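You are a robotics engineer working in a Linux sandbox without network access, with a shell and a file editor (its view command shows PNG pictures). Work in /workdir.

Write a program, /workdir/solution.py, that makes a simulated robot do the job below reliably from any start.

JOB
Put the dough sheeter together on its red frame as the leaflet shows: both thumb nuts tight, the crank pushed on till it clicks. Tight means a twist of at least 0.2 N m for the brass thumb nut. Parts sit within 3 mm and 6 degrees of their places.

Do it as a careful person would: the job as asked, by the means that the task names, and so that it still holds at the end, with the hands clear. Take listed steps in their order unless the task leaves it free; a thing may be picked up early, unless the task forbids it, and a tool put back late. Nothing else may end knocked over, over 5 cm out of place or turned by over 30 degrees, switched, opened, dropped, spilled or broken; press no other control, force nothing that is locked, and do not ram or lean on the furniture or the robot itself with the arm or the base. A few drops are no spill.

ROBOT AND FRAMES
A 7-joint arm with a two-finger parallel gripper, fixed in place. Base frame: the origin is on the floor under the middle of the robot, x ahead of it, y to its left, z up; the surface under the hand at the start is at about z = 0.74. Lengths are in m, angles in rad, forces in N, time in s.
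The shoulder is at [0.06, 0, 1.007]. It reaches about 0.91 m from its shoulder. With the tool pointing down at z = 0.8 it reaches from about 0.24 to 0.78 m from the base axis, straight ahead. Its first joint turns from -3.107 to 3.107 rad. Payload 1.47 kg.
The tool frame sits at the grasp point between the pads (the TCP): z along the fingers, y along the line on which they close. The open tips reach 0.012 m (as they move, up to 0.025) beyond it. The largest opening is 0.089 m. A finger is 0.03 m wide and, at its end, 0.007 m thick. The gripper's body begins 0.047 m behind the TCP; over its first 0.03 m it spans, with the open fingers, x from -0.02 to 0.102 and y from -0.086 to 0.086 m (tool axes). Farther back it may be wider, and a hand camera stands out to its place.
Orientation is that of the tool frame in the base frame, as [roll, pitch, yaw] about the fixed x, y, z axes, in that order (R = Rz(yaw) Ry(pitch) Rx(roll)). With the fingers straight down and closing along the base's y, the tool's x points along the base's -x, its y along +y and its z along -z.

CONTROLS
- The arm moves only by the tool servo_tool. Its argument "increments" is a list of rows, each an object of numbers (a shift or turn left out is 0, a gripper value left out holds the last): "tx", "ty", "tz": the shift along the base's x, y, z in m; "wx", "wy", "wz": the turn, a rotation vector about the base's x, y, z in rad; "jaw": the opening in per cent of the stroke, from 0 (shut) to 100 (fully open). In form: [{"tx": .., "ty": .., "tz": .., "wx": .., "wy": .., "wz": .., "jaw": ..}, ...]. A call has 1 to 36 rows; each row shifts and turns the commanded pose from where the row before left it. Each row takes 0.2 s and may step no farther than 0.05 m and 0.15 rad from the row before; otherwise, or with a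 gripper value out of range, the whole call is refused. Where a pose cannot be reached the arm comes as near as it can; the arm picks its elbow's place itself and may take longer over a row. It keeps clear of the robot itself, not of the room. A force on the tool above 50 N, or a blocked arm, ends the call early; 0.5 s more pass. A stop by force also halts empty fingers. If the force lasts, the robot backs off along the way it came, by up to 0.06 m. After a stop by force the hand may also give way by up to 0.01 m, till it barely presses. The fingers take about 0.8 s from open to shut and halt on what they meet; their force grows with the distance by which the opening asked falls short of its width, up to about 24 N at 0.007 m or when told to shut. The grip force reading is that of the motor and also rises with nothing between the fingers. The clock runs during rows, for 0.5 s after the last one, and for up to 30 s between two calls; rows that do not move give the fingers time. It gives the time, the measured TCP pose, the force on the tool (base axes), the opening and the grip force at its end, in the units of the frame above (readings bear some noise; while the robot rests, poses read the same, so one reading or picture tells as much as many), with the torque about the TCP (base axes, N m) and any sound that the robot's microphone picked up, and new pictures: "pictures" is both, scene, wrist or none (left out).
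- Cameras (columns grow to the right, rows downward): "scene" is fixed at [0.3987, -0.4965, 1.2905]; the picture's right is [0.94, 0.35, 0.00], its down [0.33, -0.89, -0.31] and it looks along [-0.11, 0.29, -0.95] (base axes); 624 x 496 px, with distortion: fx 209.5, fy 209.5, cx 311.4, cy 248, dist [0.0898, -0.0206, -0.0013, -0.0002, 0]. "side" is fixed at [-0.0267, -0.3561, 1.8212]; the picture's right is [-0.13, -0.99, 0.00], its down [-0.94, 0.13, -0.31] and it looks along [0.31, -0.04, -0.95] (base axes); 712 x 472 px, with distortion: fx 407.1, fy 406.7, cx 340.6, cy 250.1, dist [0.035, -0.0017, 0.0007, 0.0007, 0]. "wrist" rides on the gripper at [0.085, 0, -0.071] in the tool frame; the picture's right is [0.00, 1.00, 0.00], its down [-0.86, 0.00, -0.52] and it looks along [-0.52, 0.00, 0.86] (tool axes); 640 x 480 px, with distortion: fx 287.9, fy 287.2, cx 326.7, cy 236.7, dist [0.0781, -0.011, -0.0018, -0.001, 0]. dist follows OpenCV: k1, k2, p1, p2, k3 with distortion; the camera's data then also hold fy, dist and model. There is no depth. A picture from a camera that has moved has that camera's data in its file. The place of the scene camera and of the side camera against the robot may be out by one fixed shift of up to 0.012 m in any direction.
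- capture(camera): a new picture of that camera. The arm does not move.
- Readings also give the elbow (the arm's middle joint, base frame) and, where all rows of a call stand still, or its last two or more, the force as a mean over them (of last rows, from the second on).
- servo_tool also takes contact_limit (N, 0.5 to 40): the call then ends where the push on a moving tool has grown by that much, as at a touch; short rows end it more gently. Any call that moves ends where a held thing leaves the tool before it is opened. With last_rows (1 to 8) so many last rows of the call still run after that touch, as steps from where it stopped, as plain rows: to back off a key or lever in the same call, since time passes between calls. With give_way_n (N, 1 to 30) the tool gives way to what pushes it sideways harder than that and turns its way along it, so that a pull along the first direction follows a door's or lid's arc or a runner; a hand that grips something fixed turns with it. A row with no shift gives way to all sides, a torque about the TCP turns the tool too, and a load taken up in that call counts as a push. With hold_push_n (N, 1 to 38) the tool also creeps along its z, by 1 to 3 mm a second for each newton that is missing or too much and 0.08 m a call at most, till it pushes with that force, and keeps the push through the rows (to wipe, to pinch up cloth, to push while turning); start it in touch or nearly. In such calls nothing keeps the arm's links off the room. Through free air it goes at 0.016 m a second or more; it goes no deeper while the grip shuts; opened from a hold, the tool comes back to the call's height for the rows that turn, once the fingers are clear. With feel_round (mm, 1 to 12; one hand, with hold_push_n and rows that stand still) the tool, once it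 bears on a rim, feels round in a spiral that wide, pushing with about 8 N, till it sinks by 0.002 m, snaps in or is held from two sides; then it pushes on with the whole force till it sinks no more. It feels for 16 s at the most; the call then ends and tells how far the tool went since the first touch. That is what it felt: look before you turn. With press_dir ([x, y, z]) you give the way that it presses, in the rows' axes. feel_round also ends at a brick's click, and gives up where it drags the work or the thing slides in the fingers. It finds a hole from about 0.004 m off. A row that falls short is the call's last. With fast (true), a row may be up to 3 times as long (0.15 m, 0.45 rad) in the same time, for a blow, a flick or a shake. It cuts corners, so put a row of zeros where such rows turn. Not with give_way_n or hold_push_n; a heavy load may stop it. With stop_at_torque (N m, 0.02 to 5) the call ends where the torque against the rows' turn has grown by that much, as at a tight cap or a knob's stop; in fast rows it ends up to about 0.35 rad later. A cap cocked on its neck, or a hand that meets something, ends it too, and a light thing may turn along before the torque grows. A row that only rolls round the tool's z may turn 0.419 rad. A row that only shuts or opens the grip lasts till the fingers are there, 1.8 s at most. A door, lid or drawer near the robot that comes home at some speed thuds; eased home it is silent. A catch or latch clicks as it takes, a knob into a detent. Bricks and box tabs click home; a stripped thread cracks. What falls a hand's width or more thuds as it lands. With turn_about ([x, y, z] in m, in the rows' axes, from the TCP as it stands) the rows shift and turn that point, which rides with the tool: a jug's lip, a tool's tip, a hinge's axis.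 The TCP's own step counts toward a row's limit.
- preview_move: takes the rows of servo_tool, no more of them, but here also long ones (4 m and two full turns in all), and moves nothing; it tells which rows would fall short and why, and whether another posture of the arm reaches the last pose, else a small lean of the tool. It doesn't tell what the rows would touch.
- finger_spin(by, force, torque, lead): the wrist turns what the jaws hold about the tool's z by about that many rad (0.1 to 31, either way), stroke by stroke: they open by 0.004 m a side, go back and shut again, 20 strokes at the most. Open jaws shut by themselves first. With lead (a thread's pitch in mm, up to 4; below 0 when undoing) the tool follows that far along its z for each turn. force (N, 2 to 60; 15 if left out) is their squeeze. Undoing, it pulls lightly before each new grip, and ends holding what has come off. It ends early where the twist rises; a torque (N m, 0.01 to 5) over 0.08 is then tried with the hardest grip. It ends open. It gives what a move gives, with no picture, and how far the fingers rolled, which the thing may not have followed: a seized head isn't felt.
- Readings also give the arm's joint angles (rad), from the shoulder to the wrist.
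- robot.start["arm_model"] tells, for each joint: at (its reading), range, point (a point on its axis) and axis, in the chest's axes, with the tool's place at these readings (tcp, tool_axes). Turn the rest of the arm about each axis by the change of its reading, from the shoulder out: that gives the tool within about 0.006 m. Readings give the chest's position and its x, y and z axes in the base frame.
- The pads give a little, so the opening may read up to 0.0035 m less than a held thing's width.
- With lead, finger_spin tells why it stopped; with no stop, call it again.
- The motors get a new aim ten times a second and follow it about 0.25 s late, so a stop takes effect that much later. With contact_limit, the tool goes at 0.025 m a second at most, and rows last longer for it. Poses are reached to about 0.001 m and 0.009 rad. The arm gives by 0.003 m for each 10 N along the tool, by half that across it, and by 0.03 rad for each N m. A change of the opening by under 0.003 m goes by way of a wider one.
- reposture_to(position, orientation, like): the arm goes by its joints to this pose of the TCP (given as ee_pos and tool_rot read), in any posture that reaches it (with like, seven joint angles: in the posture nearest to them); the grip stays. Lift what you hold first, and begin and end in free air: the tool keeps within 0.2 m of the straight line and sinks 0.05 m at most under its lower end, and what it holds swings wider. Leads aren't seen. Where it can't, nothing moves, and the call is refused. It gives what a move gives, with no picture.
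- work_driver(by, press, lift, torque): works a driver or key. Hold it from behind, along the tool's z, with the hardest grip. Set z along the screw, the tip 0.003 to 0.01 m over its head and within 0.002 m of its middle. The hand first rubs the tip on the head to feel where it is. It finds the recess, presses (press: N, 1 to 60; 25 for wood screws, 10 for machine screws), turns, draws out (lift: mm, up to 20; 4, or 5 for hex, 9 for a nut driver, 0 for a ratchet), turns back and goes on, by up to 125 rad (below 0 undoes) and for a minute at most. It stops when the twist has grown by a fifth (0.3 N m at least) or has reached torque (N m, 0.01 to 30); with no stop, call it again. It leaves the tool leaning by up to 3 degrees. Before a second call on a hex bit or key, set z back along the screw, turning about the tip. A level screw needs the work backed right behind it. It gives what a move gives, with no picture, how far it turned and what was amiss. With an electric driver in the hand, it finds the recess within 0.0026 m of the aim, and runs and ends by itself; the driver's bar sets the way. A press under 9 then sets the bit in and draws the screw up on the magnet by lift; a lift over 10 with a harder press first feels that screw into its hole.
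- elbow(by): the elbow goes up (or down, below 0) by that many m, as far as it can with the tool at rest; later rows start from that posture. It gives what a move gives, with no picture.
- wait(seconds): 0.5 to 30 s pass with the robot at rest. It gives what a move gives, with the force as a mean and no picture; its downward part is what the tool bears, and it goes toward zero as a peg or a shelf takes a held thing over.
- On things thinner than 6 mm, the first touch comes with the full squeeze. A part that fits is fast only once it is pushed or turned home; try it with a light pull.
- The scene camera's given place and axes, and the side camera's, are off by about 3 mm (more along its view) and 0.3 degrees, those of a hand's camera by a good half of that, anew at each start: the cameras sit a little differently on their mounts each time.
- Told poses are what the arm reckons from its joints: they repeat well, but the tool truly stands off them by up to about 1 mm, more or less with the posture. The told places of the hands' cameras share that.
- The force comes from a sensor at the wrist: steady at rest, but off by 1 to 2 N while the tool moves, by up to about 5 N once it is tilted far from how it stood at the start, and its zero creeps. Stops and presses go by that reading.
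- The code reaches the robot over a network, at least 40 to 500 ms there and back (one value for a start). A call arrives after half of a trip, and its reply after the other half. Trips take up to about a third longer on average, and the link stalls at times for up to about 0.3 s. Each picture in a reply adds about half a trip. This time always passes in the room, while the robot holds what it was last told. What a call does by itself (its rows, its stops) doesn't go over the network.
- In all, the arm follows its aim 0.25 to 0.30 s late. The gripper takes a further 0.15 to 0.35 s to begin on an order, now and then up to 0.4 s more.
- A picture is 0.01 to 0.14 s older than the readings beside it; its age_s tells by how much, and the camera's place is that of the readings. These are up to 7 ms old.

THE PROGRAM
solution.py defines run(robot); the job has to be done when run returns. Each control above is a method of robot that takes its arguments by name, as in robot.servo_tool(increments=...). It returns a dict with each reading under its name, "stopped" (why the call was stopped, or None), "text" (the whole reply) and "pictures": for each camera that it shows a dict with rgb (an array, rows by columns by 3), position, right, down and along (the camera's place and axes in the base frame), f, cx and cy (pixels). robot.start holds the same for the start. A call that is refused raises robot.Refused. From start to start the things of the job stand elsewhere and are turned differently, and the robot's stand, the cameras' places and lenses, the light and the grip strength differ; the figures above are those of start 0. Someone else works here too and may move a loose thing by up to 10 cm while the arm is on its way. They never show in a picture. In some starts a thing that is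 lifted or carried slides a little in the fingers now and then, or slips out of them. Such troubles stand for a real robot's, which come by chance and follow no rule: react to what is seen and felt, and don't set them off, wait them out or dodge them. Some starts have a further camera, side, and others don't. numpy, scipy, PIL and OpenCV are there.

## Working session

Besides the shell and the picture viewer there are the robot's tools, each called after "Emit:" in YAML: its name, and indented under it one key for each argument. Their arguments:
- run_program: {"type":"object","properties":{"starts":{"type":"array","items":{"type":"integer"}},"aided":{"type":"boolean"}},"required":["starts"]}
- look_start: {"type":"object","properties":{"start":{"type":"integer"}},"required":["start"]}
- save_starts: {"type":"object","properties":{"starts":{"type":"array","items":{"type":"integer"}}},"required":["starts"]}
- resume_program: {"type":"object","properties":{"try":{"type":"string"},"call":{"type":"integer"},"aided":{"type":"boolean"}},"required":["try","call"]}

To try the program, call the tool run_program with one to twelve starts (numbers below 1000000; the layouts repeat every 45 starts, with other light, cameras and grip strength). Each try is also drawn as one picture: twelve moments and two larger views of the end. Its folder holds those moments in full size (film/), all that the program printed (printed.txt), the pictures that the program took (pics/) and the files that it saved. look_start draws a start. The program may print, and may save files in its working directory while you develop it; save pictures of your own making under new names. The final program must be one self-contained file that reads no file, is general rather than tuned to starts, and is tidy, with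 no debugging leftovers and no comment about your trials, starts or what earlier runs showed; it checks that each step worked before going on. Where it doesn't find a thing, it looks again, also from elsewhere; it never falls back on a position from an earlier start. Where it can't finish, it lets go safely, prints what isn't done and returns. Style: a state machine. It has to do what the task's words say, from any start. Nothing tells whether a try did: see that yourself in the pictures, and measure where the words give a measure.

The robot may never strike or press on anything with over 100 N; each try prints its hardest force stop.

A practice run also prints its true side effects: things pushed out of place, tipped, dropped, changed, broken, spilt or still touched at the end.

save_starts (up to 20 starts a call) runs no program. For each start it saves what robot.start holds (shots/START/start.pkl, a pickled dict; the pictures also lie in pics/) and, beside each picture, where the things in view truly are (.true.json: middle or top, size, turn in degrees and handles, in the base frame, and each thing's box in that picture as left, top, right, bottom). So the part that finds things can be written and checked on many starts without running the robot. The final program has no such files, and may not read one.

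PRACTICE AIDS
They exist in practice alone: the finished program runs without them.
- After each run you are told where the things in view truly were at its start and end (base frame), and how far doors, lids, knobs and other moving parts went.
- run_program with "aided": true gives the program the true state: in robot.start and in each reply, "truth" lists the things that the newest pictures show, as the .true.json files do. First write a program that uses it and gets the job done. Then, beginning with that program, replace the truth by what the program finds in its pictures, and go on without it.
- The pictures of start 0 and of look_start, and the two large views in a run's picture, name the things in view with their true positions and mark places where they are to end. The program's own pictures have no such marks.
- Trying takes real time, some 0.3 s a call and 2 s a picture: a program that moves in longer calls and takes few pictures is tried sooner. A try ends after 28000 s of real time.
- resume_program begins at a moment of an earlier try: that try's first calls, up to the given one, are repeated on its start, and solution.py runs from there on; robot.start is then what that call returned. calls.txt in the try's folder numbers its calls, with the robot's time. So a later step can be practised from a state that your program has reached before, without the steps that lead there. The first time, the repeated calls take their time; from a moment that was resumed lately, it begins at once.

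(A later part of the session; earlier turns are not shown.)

```bash
cd /workdir && cut -c1-290 runs/022_start7/log.txt
```

```text
0.6 0 tilt30 cam-0.5 [False] [ 1.5   0.05  0.06  2.52 -3.   -0.06 -0.06] -> [ 1.47  0.04  0.09  2.52 -3.08 -0.05 -0.08] None in [-0.42 -0.8  -0.23  0.69 -0.4  -1.56] None F[-0.4  1.4  0.4] up [ 2.36 -2.84 -0.51 -0.33] None home 0.001
0.6 0 tilt40 cam-0.6 [False] [ 1.58 -0.04 -0.01  2.68 -3.    0.2  -0.  ] -> [ 2.36 -0.06 -0.81  2.69 -3.06  0.21 -0.13] None in [ 1.03  0.5   0.45  5.65 -1.86  2.46] None F[-0.2  1.   1.5] up [ 2.89 -1.62  1.06 -2.16] None home 0.001
0.6 0 tilt50 cam-0.8 [False] [ 1.57 -0.07 -0.    2.83 -3.    0.49 -0.  ] -> [ 2.63 -0.17 -1.14  2.84 -3.06  0.5  -0.23] None in [-0.44  1.1  -0.1   2.05 -0.34  2.06] None F[-0.2  1.   1.7] up [ 3.   -1.92  0.96 -2.08] None home 0.000
0.6 0 tilt30 cam0.5 [ True] [ 1.57 -0.01  0.    2.97  0.   -0.35 -0.  ] -> [ 1.5  -0.01  0.08  2.98  0.02 -0.36 -0.01] None in [-0.11 -0.4   0.28  8.19 -1.61 -2.77] None F[-0.1  1.2  0.5] up [2.88 0.   0.35 0.  ] None home 0.000
0.6 0 tilt40 cam0.6 [ True] [ 1.57  0.18  0.    3.04  0.   -0.77 -0.  ] -> [ 1.51  0.17  0.06  3.04  0.01 -0.75 -0.01] None in [-0.    0.2   0.01 -1.53  4.87 -2.44] None F[-0.4  0.9  1.1] up [ 3.03 -0.15  0.07  0.1 ] None home 0.000
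0.6 0 tilt50 cam0.8 [ True] [ 1.57  0.46  0.    3.03  0.   -1.22 -0.  ] -> [ 1.53  0.47  0.04  3.03  0.01 -1.23 -0.02] None in [ 0.    0.1   0.01  3.05  0.33 -2.06] None F[-0.1  1.   1.6] up [ 3.15 -0.22 -0.29  0.17] None home 0.001
0.555 -5 tilt30 cam-0.5 [ True] [ 1.49 -0.11 -0.    2.72 -2.54  0.   -0.6 ] -> [ 1.44 -0.11  0.05  2.72 -2.57 -0.01 -0.57] None in [-0.71 -0.22  0.52  0.06  0.6  -0.92] None F[0.4 1.  0.9] up [ 2.56 -2.37 -0.67 -0.72] None home 0.000
0.555 -5 tilt40 cam-0.6 [ True] [ 1.6  -0.18 -0.    2.84 -2.81  0.23 -0.23] -> [ 1.55 -0.18  0.05  2.84 -2.83  0.23 -0.2 ] None in [ 0.05  0.48 -0.16  4.91 -1.87 -0.81] None F[-0.1  1.1  1.3] up [ 2.67 -2.69 -0.37 -0.37] None home 0.001
0.555 -5 tilt50 cam-0.8 [ True] [ 1.66 -0.21 -0.    2.98 -2.86  0.51 -0.13] -> [ 1.62 -0.21  0.05  2.98 -2.87  0.51 -0.11] None in [ 0.03  0.39 -0.03  1.43 -1.34  2.53] None F[-0.4  1.   1.2] up [ 2.82 -2.71 -0.17 -0.34] None home 0.001
0.555 -5 tilt30 cam0.5 [ True] [ 1.85 -0.1   0.    3.09  0.5  -0.39 -0.14] -> [ 1.77 -0.1   0.07  3.1   0.47 -0.38 -0.12] None in [ 0.77  0.12  0.21  1.14  0.4  -1.27] None F[-0.1  1.2  0.5] up [ 2.97  0.65  0.58 -0.28] None home 0.001
0.555 -5 tilt40 cam0.6 [False] [ 1.82  0.14 -0.    3.15  0.28 -0.85  0.07] -> [ 1.75  0.13  0.06  3.16  0.28 -0.84  0.06] None in [ 0.82 -0.81  1.09 -5.86  1.86  2.71] None F[0.4 1.1 1.2] up [ 3.16  0.34 -0.84  0.01] None home 0.001
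0.555 -5 tilt50 cam0.8 [ True] [ 1.83  0.52 -0.    3.13  0.26 -1.36  0.17] REFUSED it found no way there; nothing moved
0.538 -10 tilt30 cam-0.5 [ True] [ 1.5  -0.19 -0.    2.84 -2.15  0.06 -0.9 ] -> [ 1.51 -0.19 -0.02  2.85 -2.14  0.07 -0.92] None in [-0.88 -0.04  0.27  0.24 -1.4   3.18] None F[-0.4  0.9  0.6] up [ 2.99 -0.68  0.67 -2.34] None home 0.000
0.538 -10 tilt40 cam-0.6 [ True] [ 1.65 -0.24 -0.01  2.92 -2.5   0.27 -0.43] -> [ 1.59 -0.24  0.07  2.91 -2.51  0.27 -0.41] None in [-0.18  0.05  0.55 -3.24  5.12  2.83] None F[0.2 1.1 0.9] up [ 2.78 -2.2  -0.58 -0.73] None home 0.000
0.538 -10 tilt50 cam-0.8 [ True] [ 1.78 -0.26 -0.01  3.03 -2.56  0.55 -0.26] -> [ 1.71 -0.26  0.08  3.03 -2.57  0.54 -0.23] None in [-0.16 -0.57  0.35 -1.85 -1.34 -0.21] None F[-0.4  1.2  1.7] up [ 2.94 -2.15 -0.33 -0.77] None home 0.001
0.538 -10 tilt30 cam0.5 [ True] [ 2.1  -0.09  0.01  3.07  0.95 -0.41 -0.26] REFUSED it found no way there; nothing moved
0.538 -10 tilt40 cam0.6 [False] [ 2.09  0.13 -0.    3.15  0.59 -0.83  0.14] REFUSED it found no way there; nothing moved
0.538 -10 tilt50 cam0.8 [ True] [ 2.12  0.51 -0.    3.15  0.55 -1.29  0.34] REFUSED it found no way there; nothing moved
0.5 0 tilt30 cam-0.5 [False] [ 1.61 -0.27 -0.1   2.86 -3.   -0.03 -0.17] -> [ 1.63 -0.28 -0.15  2.87 -2.97 -0.03 -0.27] None in [ 0.04  0.3   1.36  2.19 -0.41 -2.42] None F[0.2 0.8 0.7] up [ 2.66 -2.77 -0.62 -0.48] None home 0.001
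0.5 0 tilt40 cam-0.6 [False] [ 1.61 -0.39 -0.07  3.02 -3.    0.19 -0.06] -> [ 1.71 -0.4  -0.23  3.02 -3.05  0.19 -0.21] None in [ 0.55  1.1   0.2  -0.2   2.13 -2.15] None F[0.  1.2 1.4] up [ 3.02 -3.02  0.16 -0.23] None home 0.000
0.5 0 tilt50 cam-0.8 [False] [ 1.58 -0.46 -0.01  3.15 -3.    0.44 -0.01] REFUSED it found no way there; nothing moved
0.5 0 tilt30 cam0.5 [False] [ 1.57 -0.55  0.    3.15  0.   -0.19 -0.  ] REFUSED it found no way there; nothing moved
0.5 0 tilt40 cam0.6 [False] [ 1.57 -0.07  0.    3.15  0.   -0.88 -0.  ] REFUSED it found no way there; nothing moved
0.5 0 tilt50 cam0.8 [False] [ 1.57  0.77  0.    3.15  0.   -1.54  0.  ] REFUSED it found no way there; nothing moved
0.5 -15 tilt30 cam-0.5 [ True] [ 1.58 -0.36 -0.    3.02 -1.79  0.14 -1.11] -> [ 1.54 -0.36  0.04  3.02 -1.8   0.12 -1.1 ] None in [-0.21 -0.04  0.35  1.11  1.6   4.68] None F[0.2 1.1 0.8] up [ 3.03 -0.72  0.9  -2.1 ] None home 0.000
0.5 -15 tilt40 cam-0.6 [ True] [ 1.76 -0.39 -0.01  3.06 -2.13  0.33 -0.64] -> [ 1.71 -0.39  0.04  3.06 -2.15  0.31 -0.62] None in [ 0.03 -0.19 -0.53  0.57 -1.87 -1.22] None F[-0.3  0.9  1.3] up [ 3.16 -1.53 -0.04 -1.24] None home 0.000
0.5 -15 tilt50 cam-0.8 [ True] [ 1.96 -0.38 -0.01  3.14 -2.19  0.61 -0.4 ] -> [ 1.92 -0.37  0.04  3.14 -2.2   0.59 -0.38] None in [-0.37  0.35 -0.8   1.78 -0.34  2.83] None F[-0.7  1.2  1.7] up [ 3.16 -2.06  0.36 -0.55] None home 0.270
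0.5 -15 tilt30 cam0.5 [ True] [ 2.37 -0.1   0.01  3.07  1.37 -0.46 -0.33] REFUSED it found no way there; nothing moved
0.5 -15 tilt40 cam0.6 [False] [ 2.47  0.12  0.    3.15  0.99 -0.78  0.22] REFUSED it found no way there; nothing moved
0.5 -15 tilt50 cam0.8 [False] [ 2.55  0.49 -0.    3.15  0.93 -1.13  0.56] REFUSED it found no way there; nothing moved
```

```bash
cd /workdir; ls; wc -l src/*.py; cat src/f_arm.py
```

```text
__pycache__
build.py
dev.py
dv
ed.py
geo.py
lg.py
log.txt
m.py
pics
prog.py
res.py
runs
shots
solution.py
src
src_bak_024
start0
tmp
   86 src/a_head.py
  113 src/b_shape.py
   95 src/c_models.py
  311 src/d_vision.py
  252 src/e_scene.py
  167 src/f_arm.py
  242 src/g_plan.py
  638 src/h_job.py
 1904 total


# ---------------------------------------------------------------- the arm

FULL_OPENING = 0.089
DOWN = rot_x(np.pi)


class Trouble(Exception):
    """A step did not go as planned."""


def jaw(opening):
    return float(np.clip(100 * opening / FULL_OPENING, 0, 100))


class Kinematics:
    """The arm's chain, for many postures at once."""

    def __init__(self, start):
        model = start["arm_model"]
        chest = pose(start["chest position"])
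        chest[:3, :3] = np.array(start["chest axes"]).T
        self.zero = np.array(model["at"])
        self.points = apply(chest, model["point"])
        self.axes = np.array([chest[:3, :3] @ unit(a) for a in model["axis"]])
        self.tool = pose(model["tcp"])
        self.tool[:3, :3] = Rotation.from_matrix(np.array(model["tool_axes"]).T).as_matrix()
        self.tool = chest @ self.tool
        self.shoulder = self.points[0]
        self.limits = np.array(model["range"]) + [0.12, -0.12]
        self.limits[3, 0], self.limits[[4, 6]] = 0.72, (-3.6, 3.6)

    def forward(self, q):
        """The tool's poses, and each joint's place and axis."""
        T = np.tile(np.eye(4), (len(q), 1, 1))
        link = T.copy()
        points, axes = [], []
        for j in range(7):
            points.append(T[:, :3, :3] @ self.points[j] + T[:, :3, 3])
            axes.append(T[:, :3, :3] @ self.axes[j])
            link[:, :3, :3] = Rotation.from_rotvec(np.outer(q[:, j] - self.zero[j], self.axes[j])).as_matrix()
            link[:, :3, 3] = self.points[j] - link[:, :3, :3] @ self.points[j]
            T = T @ link
        return T @ self.tool, np.stack(points, axis=1), np.stack(axes, axis=1)

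    def natural(self, targets):
        """A first guess with the elbow up."""
        wrist = targets[:, :3, 3] - 0.25 * targets[:, :3, 2] - self.shoulder
        bearing = np.arctan2(wrist[:, 1], wrist[:, 0])
        side = np.c_[-np.sin(bearing), np.cos(bearing), 0 * bearing]
        q = np.tile([0, 0.3, 0, 1.7, 0, 1.1, 0], (len(targets), 1))
        q[:, 0] = bearing
        q[:, 6] = np.arctan2(-np.sum(targets[:, :3, 0] * side, axis=1), -np.sum(targets[:, :3, 1] * side, axis=1))
        return q

    def solve(self, targets):
        """Joint angles with the elbow up for each pose, and whether they reach it."""
        targets = np.array(targets)
        q = self.natural(targets)
        ease = np.array([1, 1, 0.15, 1, 1, 1, 1])
        for _ in range(30):
            T, points, axes = self.forward(q)
            turn = Rotation.from_matrix(targets[:, :3, :3] @ T[:, :3, :3].transpose(0, 2, 1)).as_rotvec()
            error = np.c_[targets[:, :3, 3] - T[:, :3, 3], 0.3 * turn]
            reached = np.linalg.norm(error, axis=1) < 5e-4
            if reached.all():
                break
            J = np.concatenate([np.cross(axes, T[:, None, :3, 3] - points), 0.3 * axes], axis=2) * ease[:, None]
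            square = J.transpose(0, 2, 1) @ J + 1e-4 * np.eye(6)
            step = (J @ np.linalg.solve(square, error[..., None]))[..., 0] * ease
            step *= 0.4 / np.maximum(0.4, np.abs(step).max(axis=1, keepdims=True))
            q = np.clip(q + step, self.limits[:, 0], self.limits[:, 1])
        return q, reached


class Arm:
    """Moves the tool, and keeps the last readings."""

    def __init__(self, robot):
        self.robot = robot
        self.chain = Kinematics(robot.start)
        self.reply = robot.start
        self.camera_error = np.eye(4)
        self.sounds = ""

    @property
    def tool(self):
        T = pose(self.reply["ee_pos"])
        T[:3, :3] = Rotation.from_euler("xyz", self.reply["tool_rot"]).as_matrix()
        return T

    @property
    def joints(self):
        return np.array(self.reply["joint angles"])

    @property
    def opening(self):
        return self.reply["gripper_width"]

    def call(self, control, **arguments):
        """Runs a control of the robot; tells why it was stopped, or None."""
        self.reply = control(**arguments)
        self.sounds += "".join(line for line in self.reply["text"].splitlines() if line.startswith("heard"))
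        return self.reply["stopped"]

    def send(self, rows, **options):
        return self.call(self.robot.servo_tool, increments=rows, **options)

    def follow(self, poses, step=0.045, opening=None, still=0, picture=False, **options):
        """Goes through the poses in straight lines, with rows of up to step; tells why it was stopped, or None."""
        rows, last = [], self.tool
        for target, length in zip(poses, np.broadcast_to(step, len(poses))):
            offset, turn = target[:3, 3] - last[:3, 3], rotvec_of(target @ inv(last))
            count = int(np.ceil(max(np.linalg.norm(offset) / length, np.linalg.norm(turn) / 0.145, 1e-6)))
            row = dict(zip(("tx", "ty", "tz", "wx", "wy", "wz"), (np.r_[offset, turn] / count).tolist()))
            rows += [dict(row) for _ in range(count)]
            last = target
        rows += [{"tx": 0.0} for _ in range(still)]
        if opening is not None:
            rows[0]["jaw"] = jaw(opening)
        for done in range(0, len(rows), 36):
            shoot = picture and done + 36 >= len(rows)
            stopped = self.send(rows[done:done + 36], pictures="wrist" if shoot else "none", **options)
            if stopped:
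                return stopped
        return None

    def set_opening(self, opening):
        self.send([{"jaw": jaw(opening)}])

    def spin(self, **options):
        """Turns what is between the fingers; tells why that was stopped, or None."""
        return self.call(self.robot.finger_spin, **options)

    def rise_to(self, height, step=0.02):
        self.follow([moved(self.tool, max(0.0, height - self.tool[2, 3]) * UP)], step=step)

    def raise_elbow(self):
        """Brings the elbow back up where it has sagged sideways."""
        elbows = self.chain.forward(np.array([self.chain.solve([self.tool])[0][0], self.joints]))[1][:, 3]
        if np.linalg.norm(elbows[0] - elbows[1]) > 0.05:
            try:
                self.call(self.robot.elbow, by=0.3)
            except self.robot.Refused:
                pass

    def reposture(self, target):
        """Goes by the joints into the elbow-up posture, where the arm finds a way."""
        try:
            self.call(self.robot.reposture_to, position=target[:3, 3].tolist(),
                      orientation=Rotation.from_matrix(target[:3, :3]).as_euler("xyz").tolist(),
                      like=self.chain.solve([target])[0][0].tolist())
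        except self.robot.Refused:
            pass

    def straighten(self):
        """Goes back into the elbow-up posture, high over the table, if the arm has swung out of it."""
        if np.abs(self.chain.solve([self.tool])[0][0] - self.joints).max() > 1.2 or self.joints[5] < 0.2:
            self.rise_to(TABLE_Z + 0.36)
            self.reposture(shift(*self.chain.shoulder[:2]) @ rot_z(heading(self.tool[:3, 3])) @ shift(0.42, 0, 1.1) @ DOWN)

    def view(self):
        """The hand camera's picture from the present pose."""
        if "wrist" not in self.reply["pictures"]:
            self.follow([], still=1, picture=True)
        return View(self.reply["pictures"]["wrist"], self.camera_error, self.tool, self.opening)
```

```bash
cd /workdir; cat src/g_plan.py
```

```text
# ---------------------------------------------------------------- grasps and ways

Grasp = collections.namedtuple("Grasp", "pose width cost")
Goal = collections.namedtuple("Goal", "pose cost seat", defaults=(0.0, None))
Reach = collections.namedtuple("Reach", "cost tool goal opening")
Plan = collections.namedtuple("Plan", "cost grasp pick place")

MOST_TILT = np.radians(66)
# How far a way rises over its lower end, and how far it draws in toward the robot.
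DETOURS = ((0, 0), (0.03, 0), (0.06, 0), (0.1, 0), (0.14, 0), (0.06, 0.15), (0.12, 0.15), (0.18, 0), (0.18, 0.15),
           (0.24, 0.2))


def pinches(centre, turn, width, bites, slides=(0,), cost=0.0):
    """Grasps that close along the turned y at centre, from all round that line; lengths in mm.

    The tips reach past the centre by a bite. Earlier bites and short slides are preferred.
    """
    line = shift(*np.multiply(centre, MM)) @ turn
    return [Grasp(line @ shift(slide * MM) @ rot_y(tilt) @ DOWN @ side @ shift(z=bite * MM - fingertip(width * MM)),
                  width * MM, cost + 0.3 * rank + (slide / 25) ** 2)
            for rank, bite in enumerate(bites) for slide in slides for side in (np.eye(4), HALF_TURN)
            for tilt in np.radians(np.arange(-180, 180, 10))]


GRASPS = {
    TRAY: pinches((0, 0, 9), STRAIGHT, 34.7, (5.5,), (0, -15, 15, -28, 28)),
    WHITE: pinches((0, 0, 10), ACROSS, 21.1, (6, 3, 0, -2), (0, -6, 6, -15, 15)),
    BLUE: pinches((0, 0, 15.75), ACROSS, 21.1, (3, -1, -4), (0, -6, 6)),
    DRIVE: pinches((2, 0, 0), STRAIGHT, 30, (10,), (0, -12, 12)) + pinches((2, 0, 0), STRAIGHT, 30, (4, 2), cost=2),
    IDLER: pinches((0, 0, 0), STRAIGHT, 30, (10,), (0, -12, 12)) + pinches((0, 0, 0), STRAIGHT, 30, (4, 2), cost=2),
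    FEED: pinches((63.5, 0, 74), ACROSS, 3, (6,), (0, -6, 6)) + pinches((0, 0, 58), STRAIGHT, 53, (7,)),
    BRIDGE: pinches((0, 0, 19), STRAIGHT, 18, (8,), (0, -10, 10)) + pinches((0, 0, 19), STRAIGHT, 18, (2,), cost=2),
    NUT: pinches((0, 0, 11), STRAIGHT, 25.7, (7, 3, 0)),
    CRANK: pinches((18, 0, 21), STRAIGHT, 22, (7,)),
}
REGRASPS = {
    TRAY: pinches((40, 0, 9), STRAIGHT, 34.7, (6,)) + pinches((-40, 0, 9), STRAIGHT, 34.7, (6,))
    + pinches((40, 0, 9), ON_SIDE, 17.9, (8,)) + pinches((-40, 0, 9), ON_SIDE, 17.9, (8,))
    + pinches((0, 0, 9), STRAIGHT, 34.7, (1, -2), cost=1),
    WHITE: pinches((0, 0, 10), STRAIGHT, 33.8, (3, 0)) + pinches((0, 0, 10), ON_SIDE, 19.8, (3, 0)),
    BLUE: pinches((0, 0, 15.75), STRAIGHT, 33.8, (3, 0)) + pinches((0, 0, 15.75), ON_SIDE, 31.3, (3, 0)),
    FEED: pinches((63.5, 15, 68), ACROSS, 3, (4,)) + pinches((63.5, -15, 68), ACROSS, 3, (4,))
    + pinches((63.5, 0, 22), ACROSS, 3, (4,)) + pinches((45, 0, 58), STRAIGHT, 53, (7,))
    + pinches((63.5, 0, 74), ACROSS, 3, (1,), (0, -14, 14), cost=1),
    BRIDGE: pinches((0, 0, 4), STRAIGHT, 63.8, (3,), cost=0.5) + pinches((0, 0, 19), ACROSS, 68, (6, 0, -3)),
    NUT: pinches((0, 0, 8), ON_SIDE, 16.1, (4, 0)),
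    CRANK: pinches((40.2, 0, 46), STRAIGHT, 18, (6,)) + pinches((40.2, 0, 46), ACROSS, 18, (5, 2))
    + pinches((20, 0, 12.7), ACROSS, 61, (4,)),
}
ROLLS = [rot_x(a) for a in np.radians([0, -12, 12, -24, 24, -34, 34])]
LOOK_ALIKES = {
    TRAY: [STRAIGHT, HALF_TURN], WHITE: [STRAIGHT, HALF_TURN], FEED: [STRAIGHT, HALF_TURN],
    BLUE: [flip @ turn for flip in (STRAIGHT, shift(z=0.0315) @ UPSIDE_DOWN) for turn in (STRAIGHT, HALF_TURN)],
    BRIDGE: [STRAIGHT, HALF_TURN], CRANK: [STRAIGHT], DRIVE: ROLLS,
    IDLER: ROLLS + [HALF_TURN @ roll for roll in ROLLS], NUT: [rot_z(a) for a in np.arange(12) * np.pi / 6],
}


def tilt_of(tool):
    return np.arccos(np.clip(-tool[..., 2, 2], -1, 1))


def way_out(thing, goal):
    """The direction from which a thing goes to its goal."""
    return goal.pose[:3, 2] if thing.kind is CRANK and goal.seat is not None else UP


class Planner:
    """Chooses grasps and ways that the arm reaches and that keep the hand clear."""

    def __init__(self, chain, scene):
        self.chain, self.scene = chain, scene
        self.spurned = []
        self.column = Shape([rod(2, (0, 0), [(0, 60), (400, 60)], 12), box((-200, 100), (-130, 130), (-40, 10))], 10)
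        self.column_pose = shift(*chain.shoulder[:2], TABLE_Z)

    def obstacles(self, but=None):
        return [(t.shape, t.pose) for t in self.scene.things if t is not but] + [(self.column, self.column_pose)]

    def posture_costs(self, tools, on_frame):
        """How awkward each tool pose is for the arm; endless where it, or the way down to it, is out of reach."""
        tools = np.array(tools)
        raised = tools.copy()
        raised[:, 2, 3] = np.maximum(tools[:, 2, 3] + 0.08, TABLE_Z + 0.2 * on_frame)
        both, reached = self.chain.solve(np.concatenate([tools, raised]))
        q, reached = both[:len(tools)], reached.reshape(2, -1).all(axis=0)
        bend = both[:, 3].reshape(2, -1).min(axis=0)
        wrist = tools[:, :3, 3] - 0.25 * tools[:, :3, 2] - self.chain.shoulder
        near = np.linalg.norm(wrist[:, :2], axis=1)
        cost = (3 * tilt_of(tools) ** 2 + 0.6 * (q[:, 6] / 2) ** 4 + ramp(-bend, -0.95, -0.72)
                + 2 * ramp(-near, -0.24, -0.16) + 0.5 * (q[:, 4] / 1.5) ** 2 + 3.3 * ramp(-q[:, 5], -0.7, -0.12))
        easy = (q[:, 5] > 0.35) & (np.abs(q[:, 4]) < 2.0) & (np.abs(q[:, 6]) < 2.7)
        return np.where(reached & (near > 0.16) & (easy | on_frame & (q[:, 3] > 2.4)), cost, np.inf)

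    def crowding(self, tools, opening, obstacles, least, slack=0.0):
        """A cost for how near the hand comes to things at these poses; endless where it would touch."""
        cost = 0.0
        for shape, needed, wanted, floor in ((fingers_at(opening), least, 0.005, 0.0025),
                                             (HAND_BODY, 0.004, 0.016, 0.012)):
            room = wanted
            for tool in tools:
                if lowest(shape, tool) < TABLE_Z + floor - slack:
                    return np.inf
                for other, place in obstacles:
                    room = min(room, gap(shape, tool, other, place, wanted))
                    if room < needed - slack:
                        return np.inf
            cost += 1.5 * ((wanted - room) / (wanted - needed)) ** 2
        return cost

    def pick_cost(self, tool, grasp, obstacles):
        """The cost of coming down round the part, and the opening for that."""
        way = [moved(tool, height * UP) for height in (0, 0.015, 0.04, 0.08)]
        return min((self.crowding(way, grasp.width + spare, obstacles, 0.0015) + cost, grasp.width + spare)
                   for spare, cost in ((0.016, 0), (0.008, 0.7)))

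    def place_cost(self, thing, tool, goal, grasp, obstacles, slack=0.0):
        """The cost of letting go and drawing back, and the opening for that."""
        way = [moved(tool, length * way_out(thing, goal)) for length in (0, 0.015, 0.04)]
        return min((self.crowding(way, grasp.width + spare, obstacles, 0.0005, slack) + cost, grasp.width + spare)
                   for spare, cost in ((0.014, 0), (0.008, 0.3), (0.004, 0.8)))

    def reaches(self, grasps, goals):
        """For each grasp, the (cost, tool, goal) that the arm reaches with the part at a goal, cheapest first."""
        options = [(n, goal.pose @ grasp.pose, goal) for n, grasp in enumerate(grasps) for goal in goals]
        options = [(n, tool, goal) for n, tool, goal in options if tilt_of(tool) < MOST_TILT]
        table = [[] for _ in grasps]
        costs = self.posture_costs([o[1] for o in options], goals[0].seat is not None) if options else []
        for (n, tool, goal), cost in zip(options, costs):
            if np.isfinite(cost):
                table[n].append((cost + goal.cost, tool, goal))
        return [sorted(row, key=first) for row in table]

    def cheapest(self, row, judge, budget):
        best = Reach(budget, None, None, None)
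        for cost, tool, goal in row:
            if cost < best.cost:
                extra, opening = judge(tool, goal)
                if cost + extra < best.cost:
                    best = Reach(cost + extra, tool, goal, opening)
        return best

    def placing(self, thing, grasp, goals, slack=0.0, others=None):
        """The best reach to one of the goals with the thing held so, or None."""
        others = others or self.obstacles(thing)
        row = self.reaches([grasp], goals)[0]
        place = self.cheapest(row, lambda tool, goal: self.place_cost(thing, tool, goal, grasp, others, slack), np.inf)
        return place if place.goal else None

    def transfer(self, thing, start, goals, budget=np.inf):
        """The best plan to take the thing from the pose start to one of the goals, or None."""
        kind, others = thing.kind, self.obstacles(thing)
        grasps = GRASPS[kind] + (REGRASPS.get(kind, []) if goals[0].seat is None else [])
        picks = self.reaches(grasps, [Goal(start @ turn) for turn in LOOK_ALIKES[kind]])
        usable = [n for n, row in enumerate(picks) if row]
        places = dict(zip(usable, self.reaches([grasps[n] for n in usable], goals)))
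        floors = {n: grasps[n].cost + picks[n][0][0] + places[n][0][0] for n in usable if places[n]}
        best = None
        for n in sorted(floors, key=floors.get):
            grasp = grasps[n]
            if floors[n] >= budget:
                break
            cost = grasp.cost + sum(1.5 for other in self.spurned if other is grasp)
            pick = self.cheapest(picks[n], lambda tool, goal: self.pick_cost(
                tool, grasp, others + [(thing.shape, goal.pose)]), budget - cost - places[n][0][0])
            if pick.goal is None:
                continue
            place = self.cheapest(places[n], lambda tool, goal: self.place_cost(thing, tool, goal, grasp, others),
                                  budget - cost - pick.cost)
            if place.goal:
                budget = cost + pick.cost + place.cost
                best = Plan(budget, grasp, pick, place)
        return best

    def free_spots(self, thing):
        """Spots of the table in easy reach, those with the most room round them first."""
        inland = cv2.distanceTransform(self.scene.top, cv2.DIST_L2, 5) * MAP_CELL
        bare = cv2.distanceTransform(self.scene.bare, cv2.DIST_L2, 5) * MAP_CELL
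        rows, columns = np.nonzero((np.minimum(inland - 0.04, bare - 0.005) > thing.shape.radius)[::6, ::6])
        spots = np.c_[MAP_CORNER + np.c_[columns, rows] * 6 * MAP_CELL, np.full(len(rows), TABLE_Z + 0.01)]
        away = np.linalg.norm((spots - self.chain.shoulder)[:, :2], axis=1)
        room = np.min([np.linalg.norm((spots[:, None] - apply(t.pose, t.shape.probes[::3]))[..., :2], axis=2).min(axis=1)
                       for t in self.scene.things if t is not thing], axis=0) - thing.shape.radius
        merit = np.minimum(room, 0.1) - 0.3 * np.abs(away - 0.47) - 0.05 * np.linalg.norm(spots - thing.middle, axis=1)
        chosen = []
        for n in np.argsort(-merit):
            if room[n] > 0.015 and 0.28 < away[n] < 0.68 and all(np.linalg.norm(spots[n] - other) > 0.09 for other in chosen):
                chosen.append(spots[n])
        return chosen[:4]

    def stages(self, kind, spot, turns=(STRAIGHT,)):
        """Goals for setting a thing down at a spot."""
        return [Goal(shift(*spot[:2]) @ rot_z(yaw) @ lying @ turn, 0.0 if lying is kind.tumbled[0] else 1.0)
                for lying in kind.tumbled for turn in turns
                for yaw in np.arange(0, kind.span_of_yaws(lying) + 0.001, np.pi / 4)]

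    def staging(self, thing, goals):
        """A plan to set the thing down where it is fewer moves from a goal, or None."""
        kind = thing.kind
        for most_moves in (1, 3):
            for spot in self.free_spots(thing):
                waiting, onward = self.stages(kind, spot), goals
                for _ in range(most_moves):
                    plans = [self.transfer(thing, stage.pose, onward) for stage in waiting]
                    onward = [Goal(stage.pose @ turn, stage.cost + plan.cost)
                              for stage, plan in zip(waiting, plans) if plan for turn in LOOK_ALIKES[kind]]
                    waiting = [stage for stage, plan in zip(waiting, plans) if not plan]
                    if not onward:
                        break
                    plan = self.transfer(thing, thing.pose, onward)
                    if plan:
                        return plan
        return None

    def clear(self, tools, shapes, obstacles, room):
        """Whether the shapes (each with its pose in tool axes) keep this room at all the tool poses."""
        return all(lowest(shape, tool @ held) > TABLE_Z + room
                   and all(gap(shape, tool @ held, other, place, room) >= room for other, place in obstacles)
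                   for tool in tools for shape, held in shapes)

    def routes(self, start, target, shapes, obstacles):
        """Ways of poses from start up, across and to the target or a point above it, clear of all things."""
        for room, (rise, pull) in itertools.product((0.018, 0.007), DETOURS):
            level = min(start[2, 3], target[2, 3]) + rise
            if rise >= 0.1:
                level = max(level, start[2, 3], target[2, 3])
            ends = [moved(T, max(0, level - T[2, 3]) * UP) for T in (start, target)]
            inner = [moved(T, pull * unit((self.chain.shoulder - T[:3, 3]) * [1, 1, 0])) for T in ends
                     if pull and np.linalg.norm((self.chain.shoulder - T[:3, 3])[:2]) > 0.33 + pull]
            postures = self.chain.solve([ends[0]] + inner + [ends[1]])[0]
            path = [postures[:1]]
            for a, b in zip(postures, postures[1:]):
                tools = self.chain.forward(np.linspace(a, b, 30))[0]
                length = np.linalg.norm(np.diff(tools[:, :3, 3], axis=0), axis=1).sum()
                turn = sum(np.linalg.norm(rotvec_of(inv(p) @ q)) for p, q in zip(tools, tools[1:]))
                path.append(np.linspace(a, b, 2 + int(max(length / 0.037, turn / 0.13)))[1:])
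            tools = self.chain.forward(np.vstack(path))[0]
            if self.clear(np.roll(tools, len(tools) // 2, axis=0), shapes, obstacles, room):
                yield list(tools)
```

```bash
cd /workdir; sed -n 1,330p src/h_job.py
```

```text
# ---------------------------------------------------------------- the job

MOST_SETBACKS = 9
CLEAR_HEIGHT = TABLE_Z + 0.19
THREAD_PITCH_MM = 1.0
NUT_TORQUE = 0.35
NUT_TO_TOOL = 0.0287
FEED_CORNER = np.array([0.0648, 0.0268])
# The way of a feed table's leading corner: outward along and across the frame and up (mm), with its two leans.
LEAN_IN = [((-2.2, -2.0, 10.0), 0.06, 0.09), ((-2.2, -2.0, 2.8), 0.06, 0.09), ((0.8, -2.0, 2.8), 0.06, 0.09),
           ((0.8, -2.0, 2.8), 0.0, 0.09), ((0.3, 1.2, 2.8), 0.0, 0.09), ((0.3, 1.2, 2.8), 0.0, 0.0),
           ((0.0, 0.0, 2.8), 0.0, 0.0)]

Missing = collections.namedtuple("Missing", "kind near fallen")


class Step:
    """A step of the leaflet: a kind of part, its seats in frame axes, and how far out of a seat it meets a rim."""

    def __init__(self, kind, seats, entry):
        self.kind, self.seats, self.entry = kind, list(seats), entry


def on_both_sides(seat):
    return [seat, HALF_TURN @ seat]


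def leaflet_steps():
    return [Step(TRAY, [shift(z=0.0118)], 0.0066),
            Step(WHITE, on_both_sides(shift(0.08, 0, 0.0438)), 0.0722),
            Step(DRIVE, [shift(z=0.0633)], 0.009),
            Step(BLUE, on_both_sides(shift(0.08, 0, 0.0638)), 0.0522),
            Step(IDLER, [shift(z=0.0948)], 0.009),
            Step(WHITE, on_both_sides(shift(0.08, 0, 0.1153) @ UPSIDE_DOWN), 0.0207),
            Step(FEED, on_both_sides(shift(0, 0.0501, 0.0118)), 0.0066),
            Step(BRIDGE, [shift(z=0.116)], 0.0236),
            Step(NUT, on_both_sides(shift(0.08, -0.023, 0.1238)), 0.0158),
            Step(CRANK, [shift(0.0996, 0, 0.0633) @ ON_END], 0.0158)]


class Job:
    """The state machine: each state is a method that gives the next state."""

    def __init__(self, robot):
        self.arm = Arm(robot)
        self.steps = leaflet_steps()
        self.scene = self.planner = self.frame = None
        self.part = self.plan = self.place = self.held = None
        self.setbacks = self.misfits = self.searches = 0
        self.missing = self.pending = self.round_nut = None
        self.frame_seen = False

    def run(self):
        state = self.survey
        while state:
            state = self.advance(state)

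    def advance(self, state):
        try:
            return state()
        except (Trouble, self.arm.robot.Refused) as trouble:
            print(f"{self.step.kind.name}, {state.__name__}: {trouble}")
            self.setbacks += 1
            if state in (self.give_up, self.finish):
                return self.finish if state == self.give_up else None
            return self.recover if self.setbacks <= MOST_SETBACKS + 2 else self.give_up

    @property
    def step(self):
        return self.steps[0]

    # ------------------------------------------------------------ moving and looking

    def lookout(self, bearing, distance, height, tilt, spin=0.0):
        """A tool pose so far from the shoulder, leaning out so that the camera looks down."""
        turned = shift(*self.arm.chain.shoulder[:2]) @ rot_z(bearing)
        return turned @ shift(distance, 0, height) @ rot_y(-tilt) @ rot_z(spin) @ DOWN

    def shapes(self, opening=0.0):
        """What moves with the tool, each with its pose in tool axes."""
        if self.held is None:
            return [(fingers_at(max(self.arm.opening, opening)), np.eye(4)), (HAND_BODY, np.eye(4))]
        return [(fingers_at(self.arm.opening), np.eye(4)), (HAND_BODY, np.eye(4)), (self.part.shape, self.held)]

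    def obstacles(self):
        return self.planner.obstacles(None if self.held is None else self.part)

    def travel(self, target, opening=None, picture=False):
        """Goes clear of all things to a point straight above the target, or to the target itself."""
        path = next(self.planner.routes(self.arm.tool, target, self.shapes(opening or 0.0), self.obstacles()), None)
        if path is None:
            raise Trouble("no clear way for the hand")
        self.move(path, opening=opening, still=1, picture=picture)
        self.arm.raise_elbow()

    def move(self, poses, **options):
        """A move that nothing should stop."""
        stopped = self.arm.follow(poses, **options)
        if stopped:
            raise Trouble(stopped)
        miss = twist_of(inv(poses[-1]) @ self.arm.tool)
        if np.linalg.norm(miss[:3]) > 0.008 or np.linalg.norm(miss[3:]) > 0.06:
            raise Trouble("the arm fell short")

    def look_from(self, target, opening=None):
        self.travel(target, opening, picture=True)
        return self.arm.view()

    def look_round(self, spot, height=0.95):
        """Pictures of a spot of the table from three sides."""
        offset = (spot - self.arm.chain.shoulder)[:2]
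        distance = np.clip(np.linalg.norm(offset), 0.3, 0.62)
        spins = np.array([1.9, 0.0, -1.9]) * (1 if self.arm.joints[6] < 0 else -1)
        views = []
        for spin in spins:
            for tilt, rise in ((0.0, 0.0), (0.0, 0.06), (0.2, 0.12)):
                target = self.lookout(heading(offset), distance, height + rise, tilt, spin)
                if self.planner.clear([target], self.shapes(FULL_OPENING), self.obstacles(), 0.02):
                    views.append(self.look_from(target, FULL_OPENING if self.held is None else None))
                    break
        return views

    def sweep(self, turn=0.0):
        """Pictures of all that is in reach: a near row, then a far row on the way back."""
        arm, views = self.arm, []
        side = 1 if heading(arm.tool[:3, 3]) > 0 else -1
        row = [self.lookout(side * np.radians(bearing) + turn, 0.53, 1.1, 0.45) for bearing in (70, 42, 14, -14, -42, -70)]
        row += [self.lookout(side * np.radians(bearing) + turn, 0.7, 1.14, 0.8) for bearing in (-66, -33, 0, 33, 66)]
        arm.follow([moved(arm.tool, max(0, 1.1 - arm.tool[2, 3]) * UP)], opening=FULL_OPENING)
        for target in row:
            arm.reposture(target)
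            arm.follow([target], still=1, picture=True)
            views.append(arm.view())
        arm.reposture(self.lookout(heading(arm.tool[:3, 3]), 0.5, 1.1, 0.2))
        return views

    def see_held(self, view):
        """Measures how the part sits in the fingers; it may have slid or turned between the pads."""
        shape, tool, start = self.part.shape, view.tool, view.tool @ self.held
        blockers = self.scene.blockers(self.part, apply(start, shape.middle))
        pads = tool @ shift(z=0.018)
        ray = apply(inv(pads), view.eye)
        sight = pads @ rot_y(np.arctan2(ray[0], ray[2]))
        expected = 0.85 * view.support(shape, start, blockers).amount + 1

        def settle(T, depth, turn, doubt):
            prior = spread((0.001, 0.0005, depth), (0.004, turn, 0.004), inv(sight) @ T)
            T = fit(shape, T, [view], prior, blockers, (4, 3, 2, 2, 1.5, 1.5))
            rating, _, amount = view.support(shape, T, blockers)
            return rating * min(1.0, amount / expected) - doubt, T

        results = [settle(start, 0.00005, 0.001, 0.0)]
        if np.linalg.norm((inv(pads) @ results[0][1] @ inv(start) @ pads)[[0, 2], 3]) > 0.0015:
            results = []
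        for slide, turn in ((0.008, 12), (0.012 + 0.6 * shape.radius, 60)):
            starts = [pads @ rot_y(angle) @ inv(pads) @ start for angle in np.radians(np.arange(-turn, turn + 1, 3))]
            found = scan(shape, starts, [view], grid_of(slide, 0.001, tool[:3, [0, 2]].T), 0.001, None, blockers)
            results += [settle(T, 0.002, 0.05, 0.07 + 0.0005 * turn) for T in [start] + [T for _, T in found[:3]]]
            rating, T = max(results, key=first)
            if rating > 0.3:
                break
        self.note("held", rating, twist_of(inv(pads) @ T @ inv(start) @ pads) * 1000, np.array([r[0] for r in results]))
        if rating < 0.12:
            raise Trouble("it does not show in the fingers")
        self.held = inv(tool) @ T
        self.part.pose = T

    def see_frame(self, views):
        """Measures the frame's pose afresh, as far as it shows."""
        shape, start, blockers = self.frame.shape, self.frame.pose, self.scene.blockers(self.frame)
        steady = fit(shape, start, views, spread((3e-4, 3e-4, 2e-4), (5e-4, 5e-4, 1e-3)), blockers, (4, 3, 2, 2, 1.5, 1.5))
        rating, _, amount = backing(shape, steady, views, blockers)
        self.note("frame", rating, amount, twist_of(inv(start) @ steady) * 1000)
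        if amount < 40:
            return
        pushed = fit(shape, start, views, level_freedom(start), blockers, (12, 8, 6, 4, 3, 2, 1.5, 1.5))
        pushed_rating = backing(shape, pushed, views, blockers).rating
        if max(rating, pushed_rating) < 0.17:
            self.frame_seen = False
            raise Trouble("the frame does not show where it stood")
        self.set_frame(pushed if pushed_rating > rating + 0.07 else steady)

    def set_frame(self, place):
        """The fitted parts go with the frame."""
        self.frame.pose, self.frame_seen = place, True
        for thing in self.scene.things:
            if thing.seat is not None:
                thing.pose = place @ thing.seat

    # ------------------------------------------------------------ where the held part is going

    def goals(self, seats):
        return [Goal(self.frame.pose @ seat @ turn, 0.0, seat @ turn)
                for seat in seats for turn in LOOK_ALIKES[self.step.kind]]

    def alike_goals(self, goal):
        if goal.seat is not None:
            return self.goals(self.step.seats)
        return [goal._replace(pose=goal.pose @ turn) for turn in LOOK_ALIKES[self.part.kind]]

    @property
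    def goal(self):
        goal = self.place.goal
        return goal if goal.seat is None else goal._replace(pose=self.frame.pose @ goal.seat)

    @property
    def out(self):
        return way_out(self.part, self.goal)

    def target(self, height):
        """The tool's pose with the held part so far out of its goal."""
        return moved(self.goal.pose @ inv(self.held), height * self.out)

    def height(self):
        """How far the held part still is out of its goal."""
        return (self.arm.tool[:3, 3] - self.target(0)[:3, 3]) @ self.out

    def miss(self):
        return twist_of(inv(self.goal.pose) @ self.arm.tool @ self.held) * 1000

    # ------------------------------------------------------------ states: finding and taking a part

    def survey(self):
        """Finds the frame, the parts and whatever else stands on the table."""
        self.searches += 1
        views = self.sweep(0.15 * (self.searches - 1))
        scene = self.scene = Scene(views)
        self.planner = Planner(self.arm.chain, scene)
        if not scene.search(FRAME, 1, views, least=0.2):
            if self.searches < 3:
                return self.survey
            print("the frame is nowhere to be seen")
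            return self.finish
        self.frame = scene.things[0]
        scene.find_leaflet(views, self.frame.middle)
        views += self.look_round(self.frame.middle)
        place, self.arm.camera_error = calibrate(FRAME.shape, self.frame.pose, views)
        self.set_frame(place)
        for view in views:
            view.pose = view.told @ self.arm.camera_error
        for turn in (0.25, -0.25, None):
            if scene.find_parts(views) or turn is None:
                break
            views += self.sweep(turn)
            scene.map_table(views)
        self.searches = 0
        return self.choose_crank_side

    def choose_crank_side(self):
        """The frame is alike at both ends; the crank goes where the hand has more room."""
        crank, seat = Thing(CRANK, np.eye(4)), self.steps[-1].seats[0]
        staying = [(t.shape, t.pose) for t in self.scene.things if t.kind in (FRAME, LEAFLET, REST, TIN)]
        costs = []
        for turn in (STRAIGHT, HALF_TURN):
            goal = Goal(self.frame.pose @ turn @ seat, 0.0, seat)
            places = [(tilt_of(grasp.pose), self.planner.placing(crank, grasp, [goal], others=staying))
                      for grasp in GRASPS[CRANK] if tilt_of(grasp.pose) < MOST_TILT]
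            costs.append(min([place.cost + 5 * tilt ** 2 for tilt, place in places if place], default=np.inf))
        self.note("sides", np.array(costs))
        if costs[1] < costs[0]:
            self.frame.pose = self.frame.pose @ HALF_TURN
        return self.choose

    def choose(self):
        """Picks the next part and its grasp."""
        if self.setbacks > MOST_SETBACKS or not any(step.seats for step in self.steps):
            return self.finish
        if not self.step.seats:
            self.steps.pop(0)
            if self.step.kind is BRIDGE:
                return self.review
        parts = self.scene.loose(self.step.kind)
        if self.part in parts:
            parts = [self.part]
        parts = [part for part in parts if part.pose[2, 2] * self.step.seats[0][2, 2] > 0] or parts
        if not parts:
            return self.find
        goals = self.goals(self.step.seats)
        self.plan = None
        for part in parts:
            plan = self.planner.transfer(part, part.pose, goals, self.plan.cost if self.plan else np.inf)
            if plan:
                self.part, self.plan = part, plan
        if not self.plan:
            plans = [(part, self.planner.staging(part, goals)) for part in parts]
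            plans = [(part, plan) for part, plan in plans if plan]
            if not plans:
                self.part = parts[0]
                self.lose(fallen=True)
                raise Trouble("the hand finds no way to take it")
            self.part, self.plan = min(plans, key=lambda item: item[1].cost)
        return self.approach

    def review(self):
        """Looks the frame over before the bridge hides it."""
        self.see_frame(self.look_round(self.frame.middle, 0.97))
        return self.choose

    def lose(self, fallen):
        """Takes the present part off the list of known things, to be looked for."""
        self.scene.things.remove(self.part)
        self.missing = Missing(self.part.kind, self.part.middle, fallen)
        self.part = self.held = self.pending = None

    def find(self):
        """Looks for a part round the spot where it was last, then over the whole table."""
        scene, self.searches = self.scene, self.searches + 1
        kind, near, fallen = self.missing or Missing(self.step.kind, None, False)
        if self.searches > 5:
            print(f"the {kind.name} is nowhere to be seen")
            return self.finish
        if near is not None and self.searches % 2:
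            views = self.look_round(near, 0.92 + 0.01 * self.searches)
        else:
            views, near = self.sweep(0.2 * (-1) ** (self.searches // 2)), None
        scene.map_table(views)
        known = len(scene.things)
        if not fallen and kind in (DRIVE, IDLER):
            scene.find_rollers([kind], views)
        elif not fallen:
            scene.search(kind, 1, views, least=0.33)
        if len(scene.things) == known:
            rating, place = scene.search_fallen(kind, views, near)
            self.note("fallen", rating, place is not None and twist_of(place))
            if rating < (0.37 if self.searches < 3 else 0.33):
                if near is None and rating > 0.15:
                    self.missing = Missing(kind, apply(place, kind.shape.middle), fallen)
                return self.find
```

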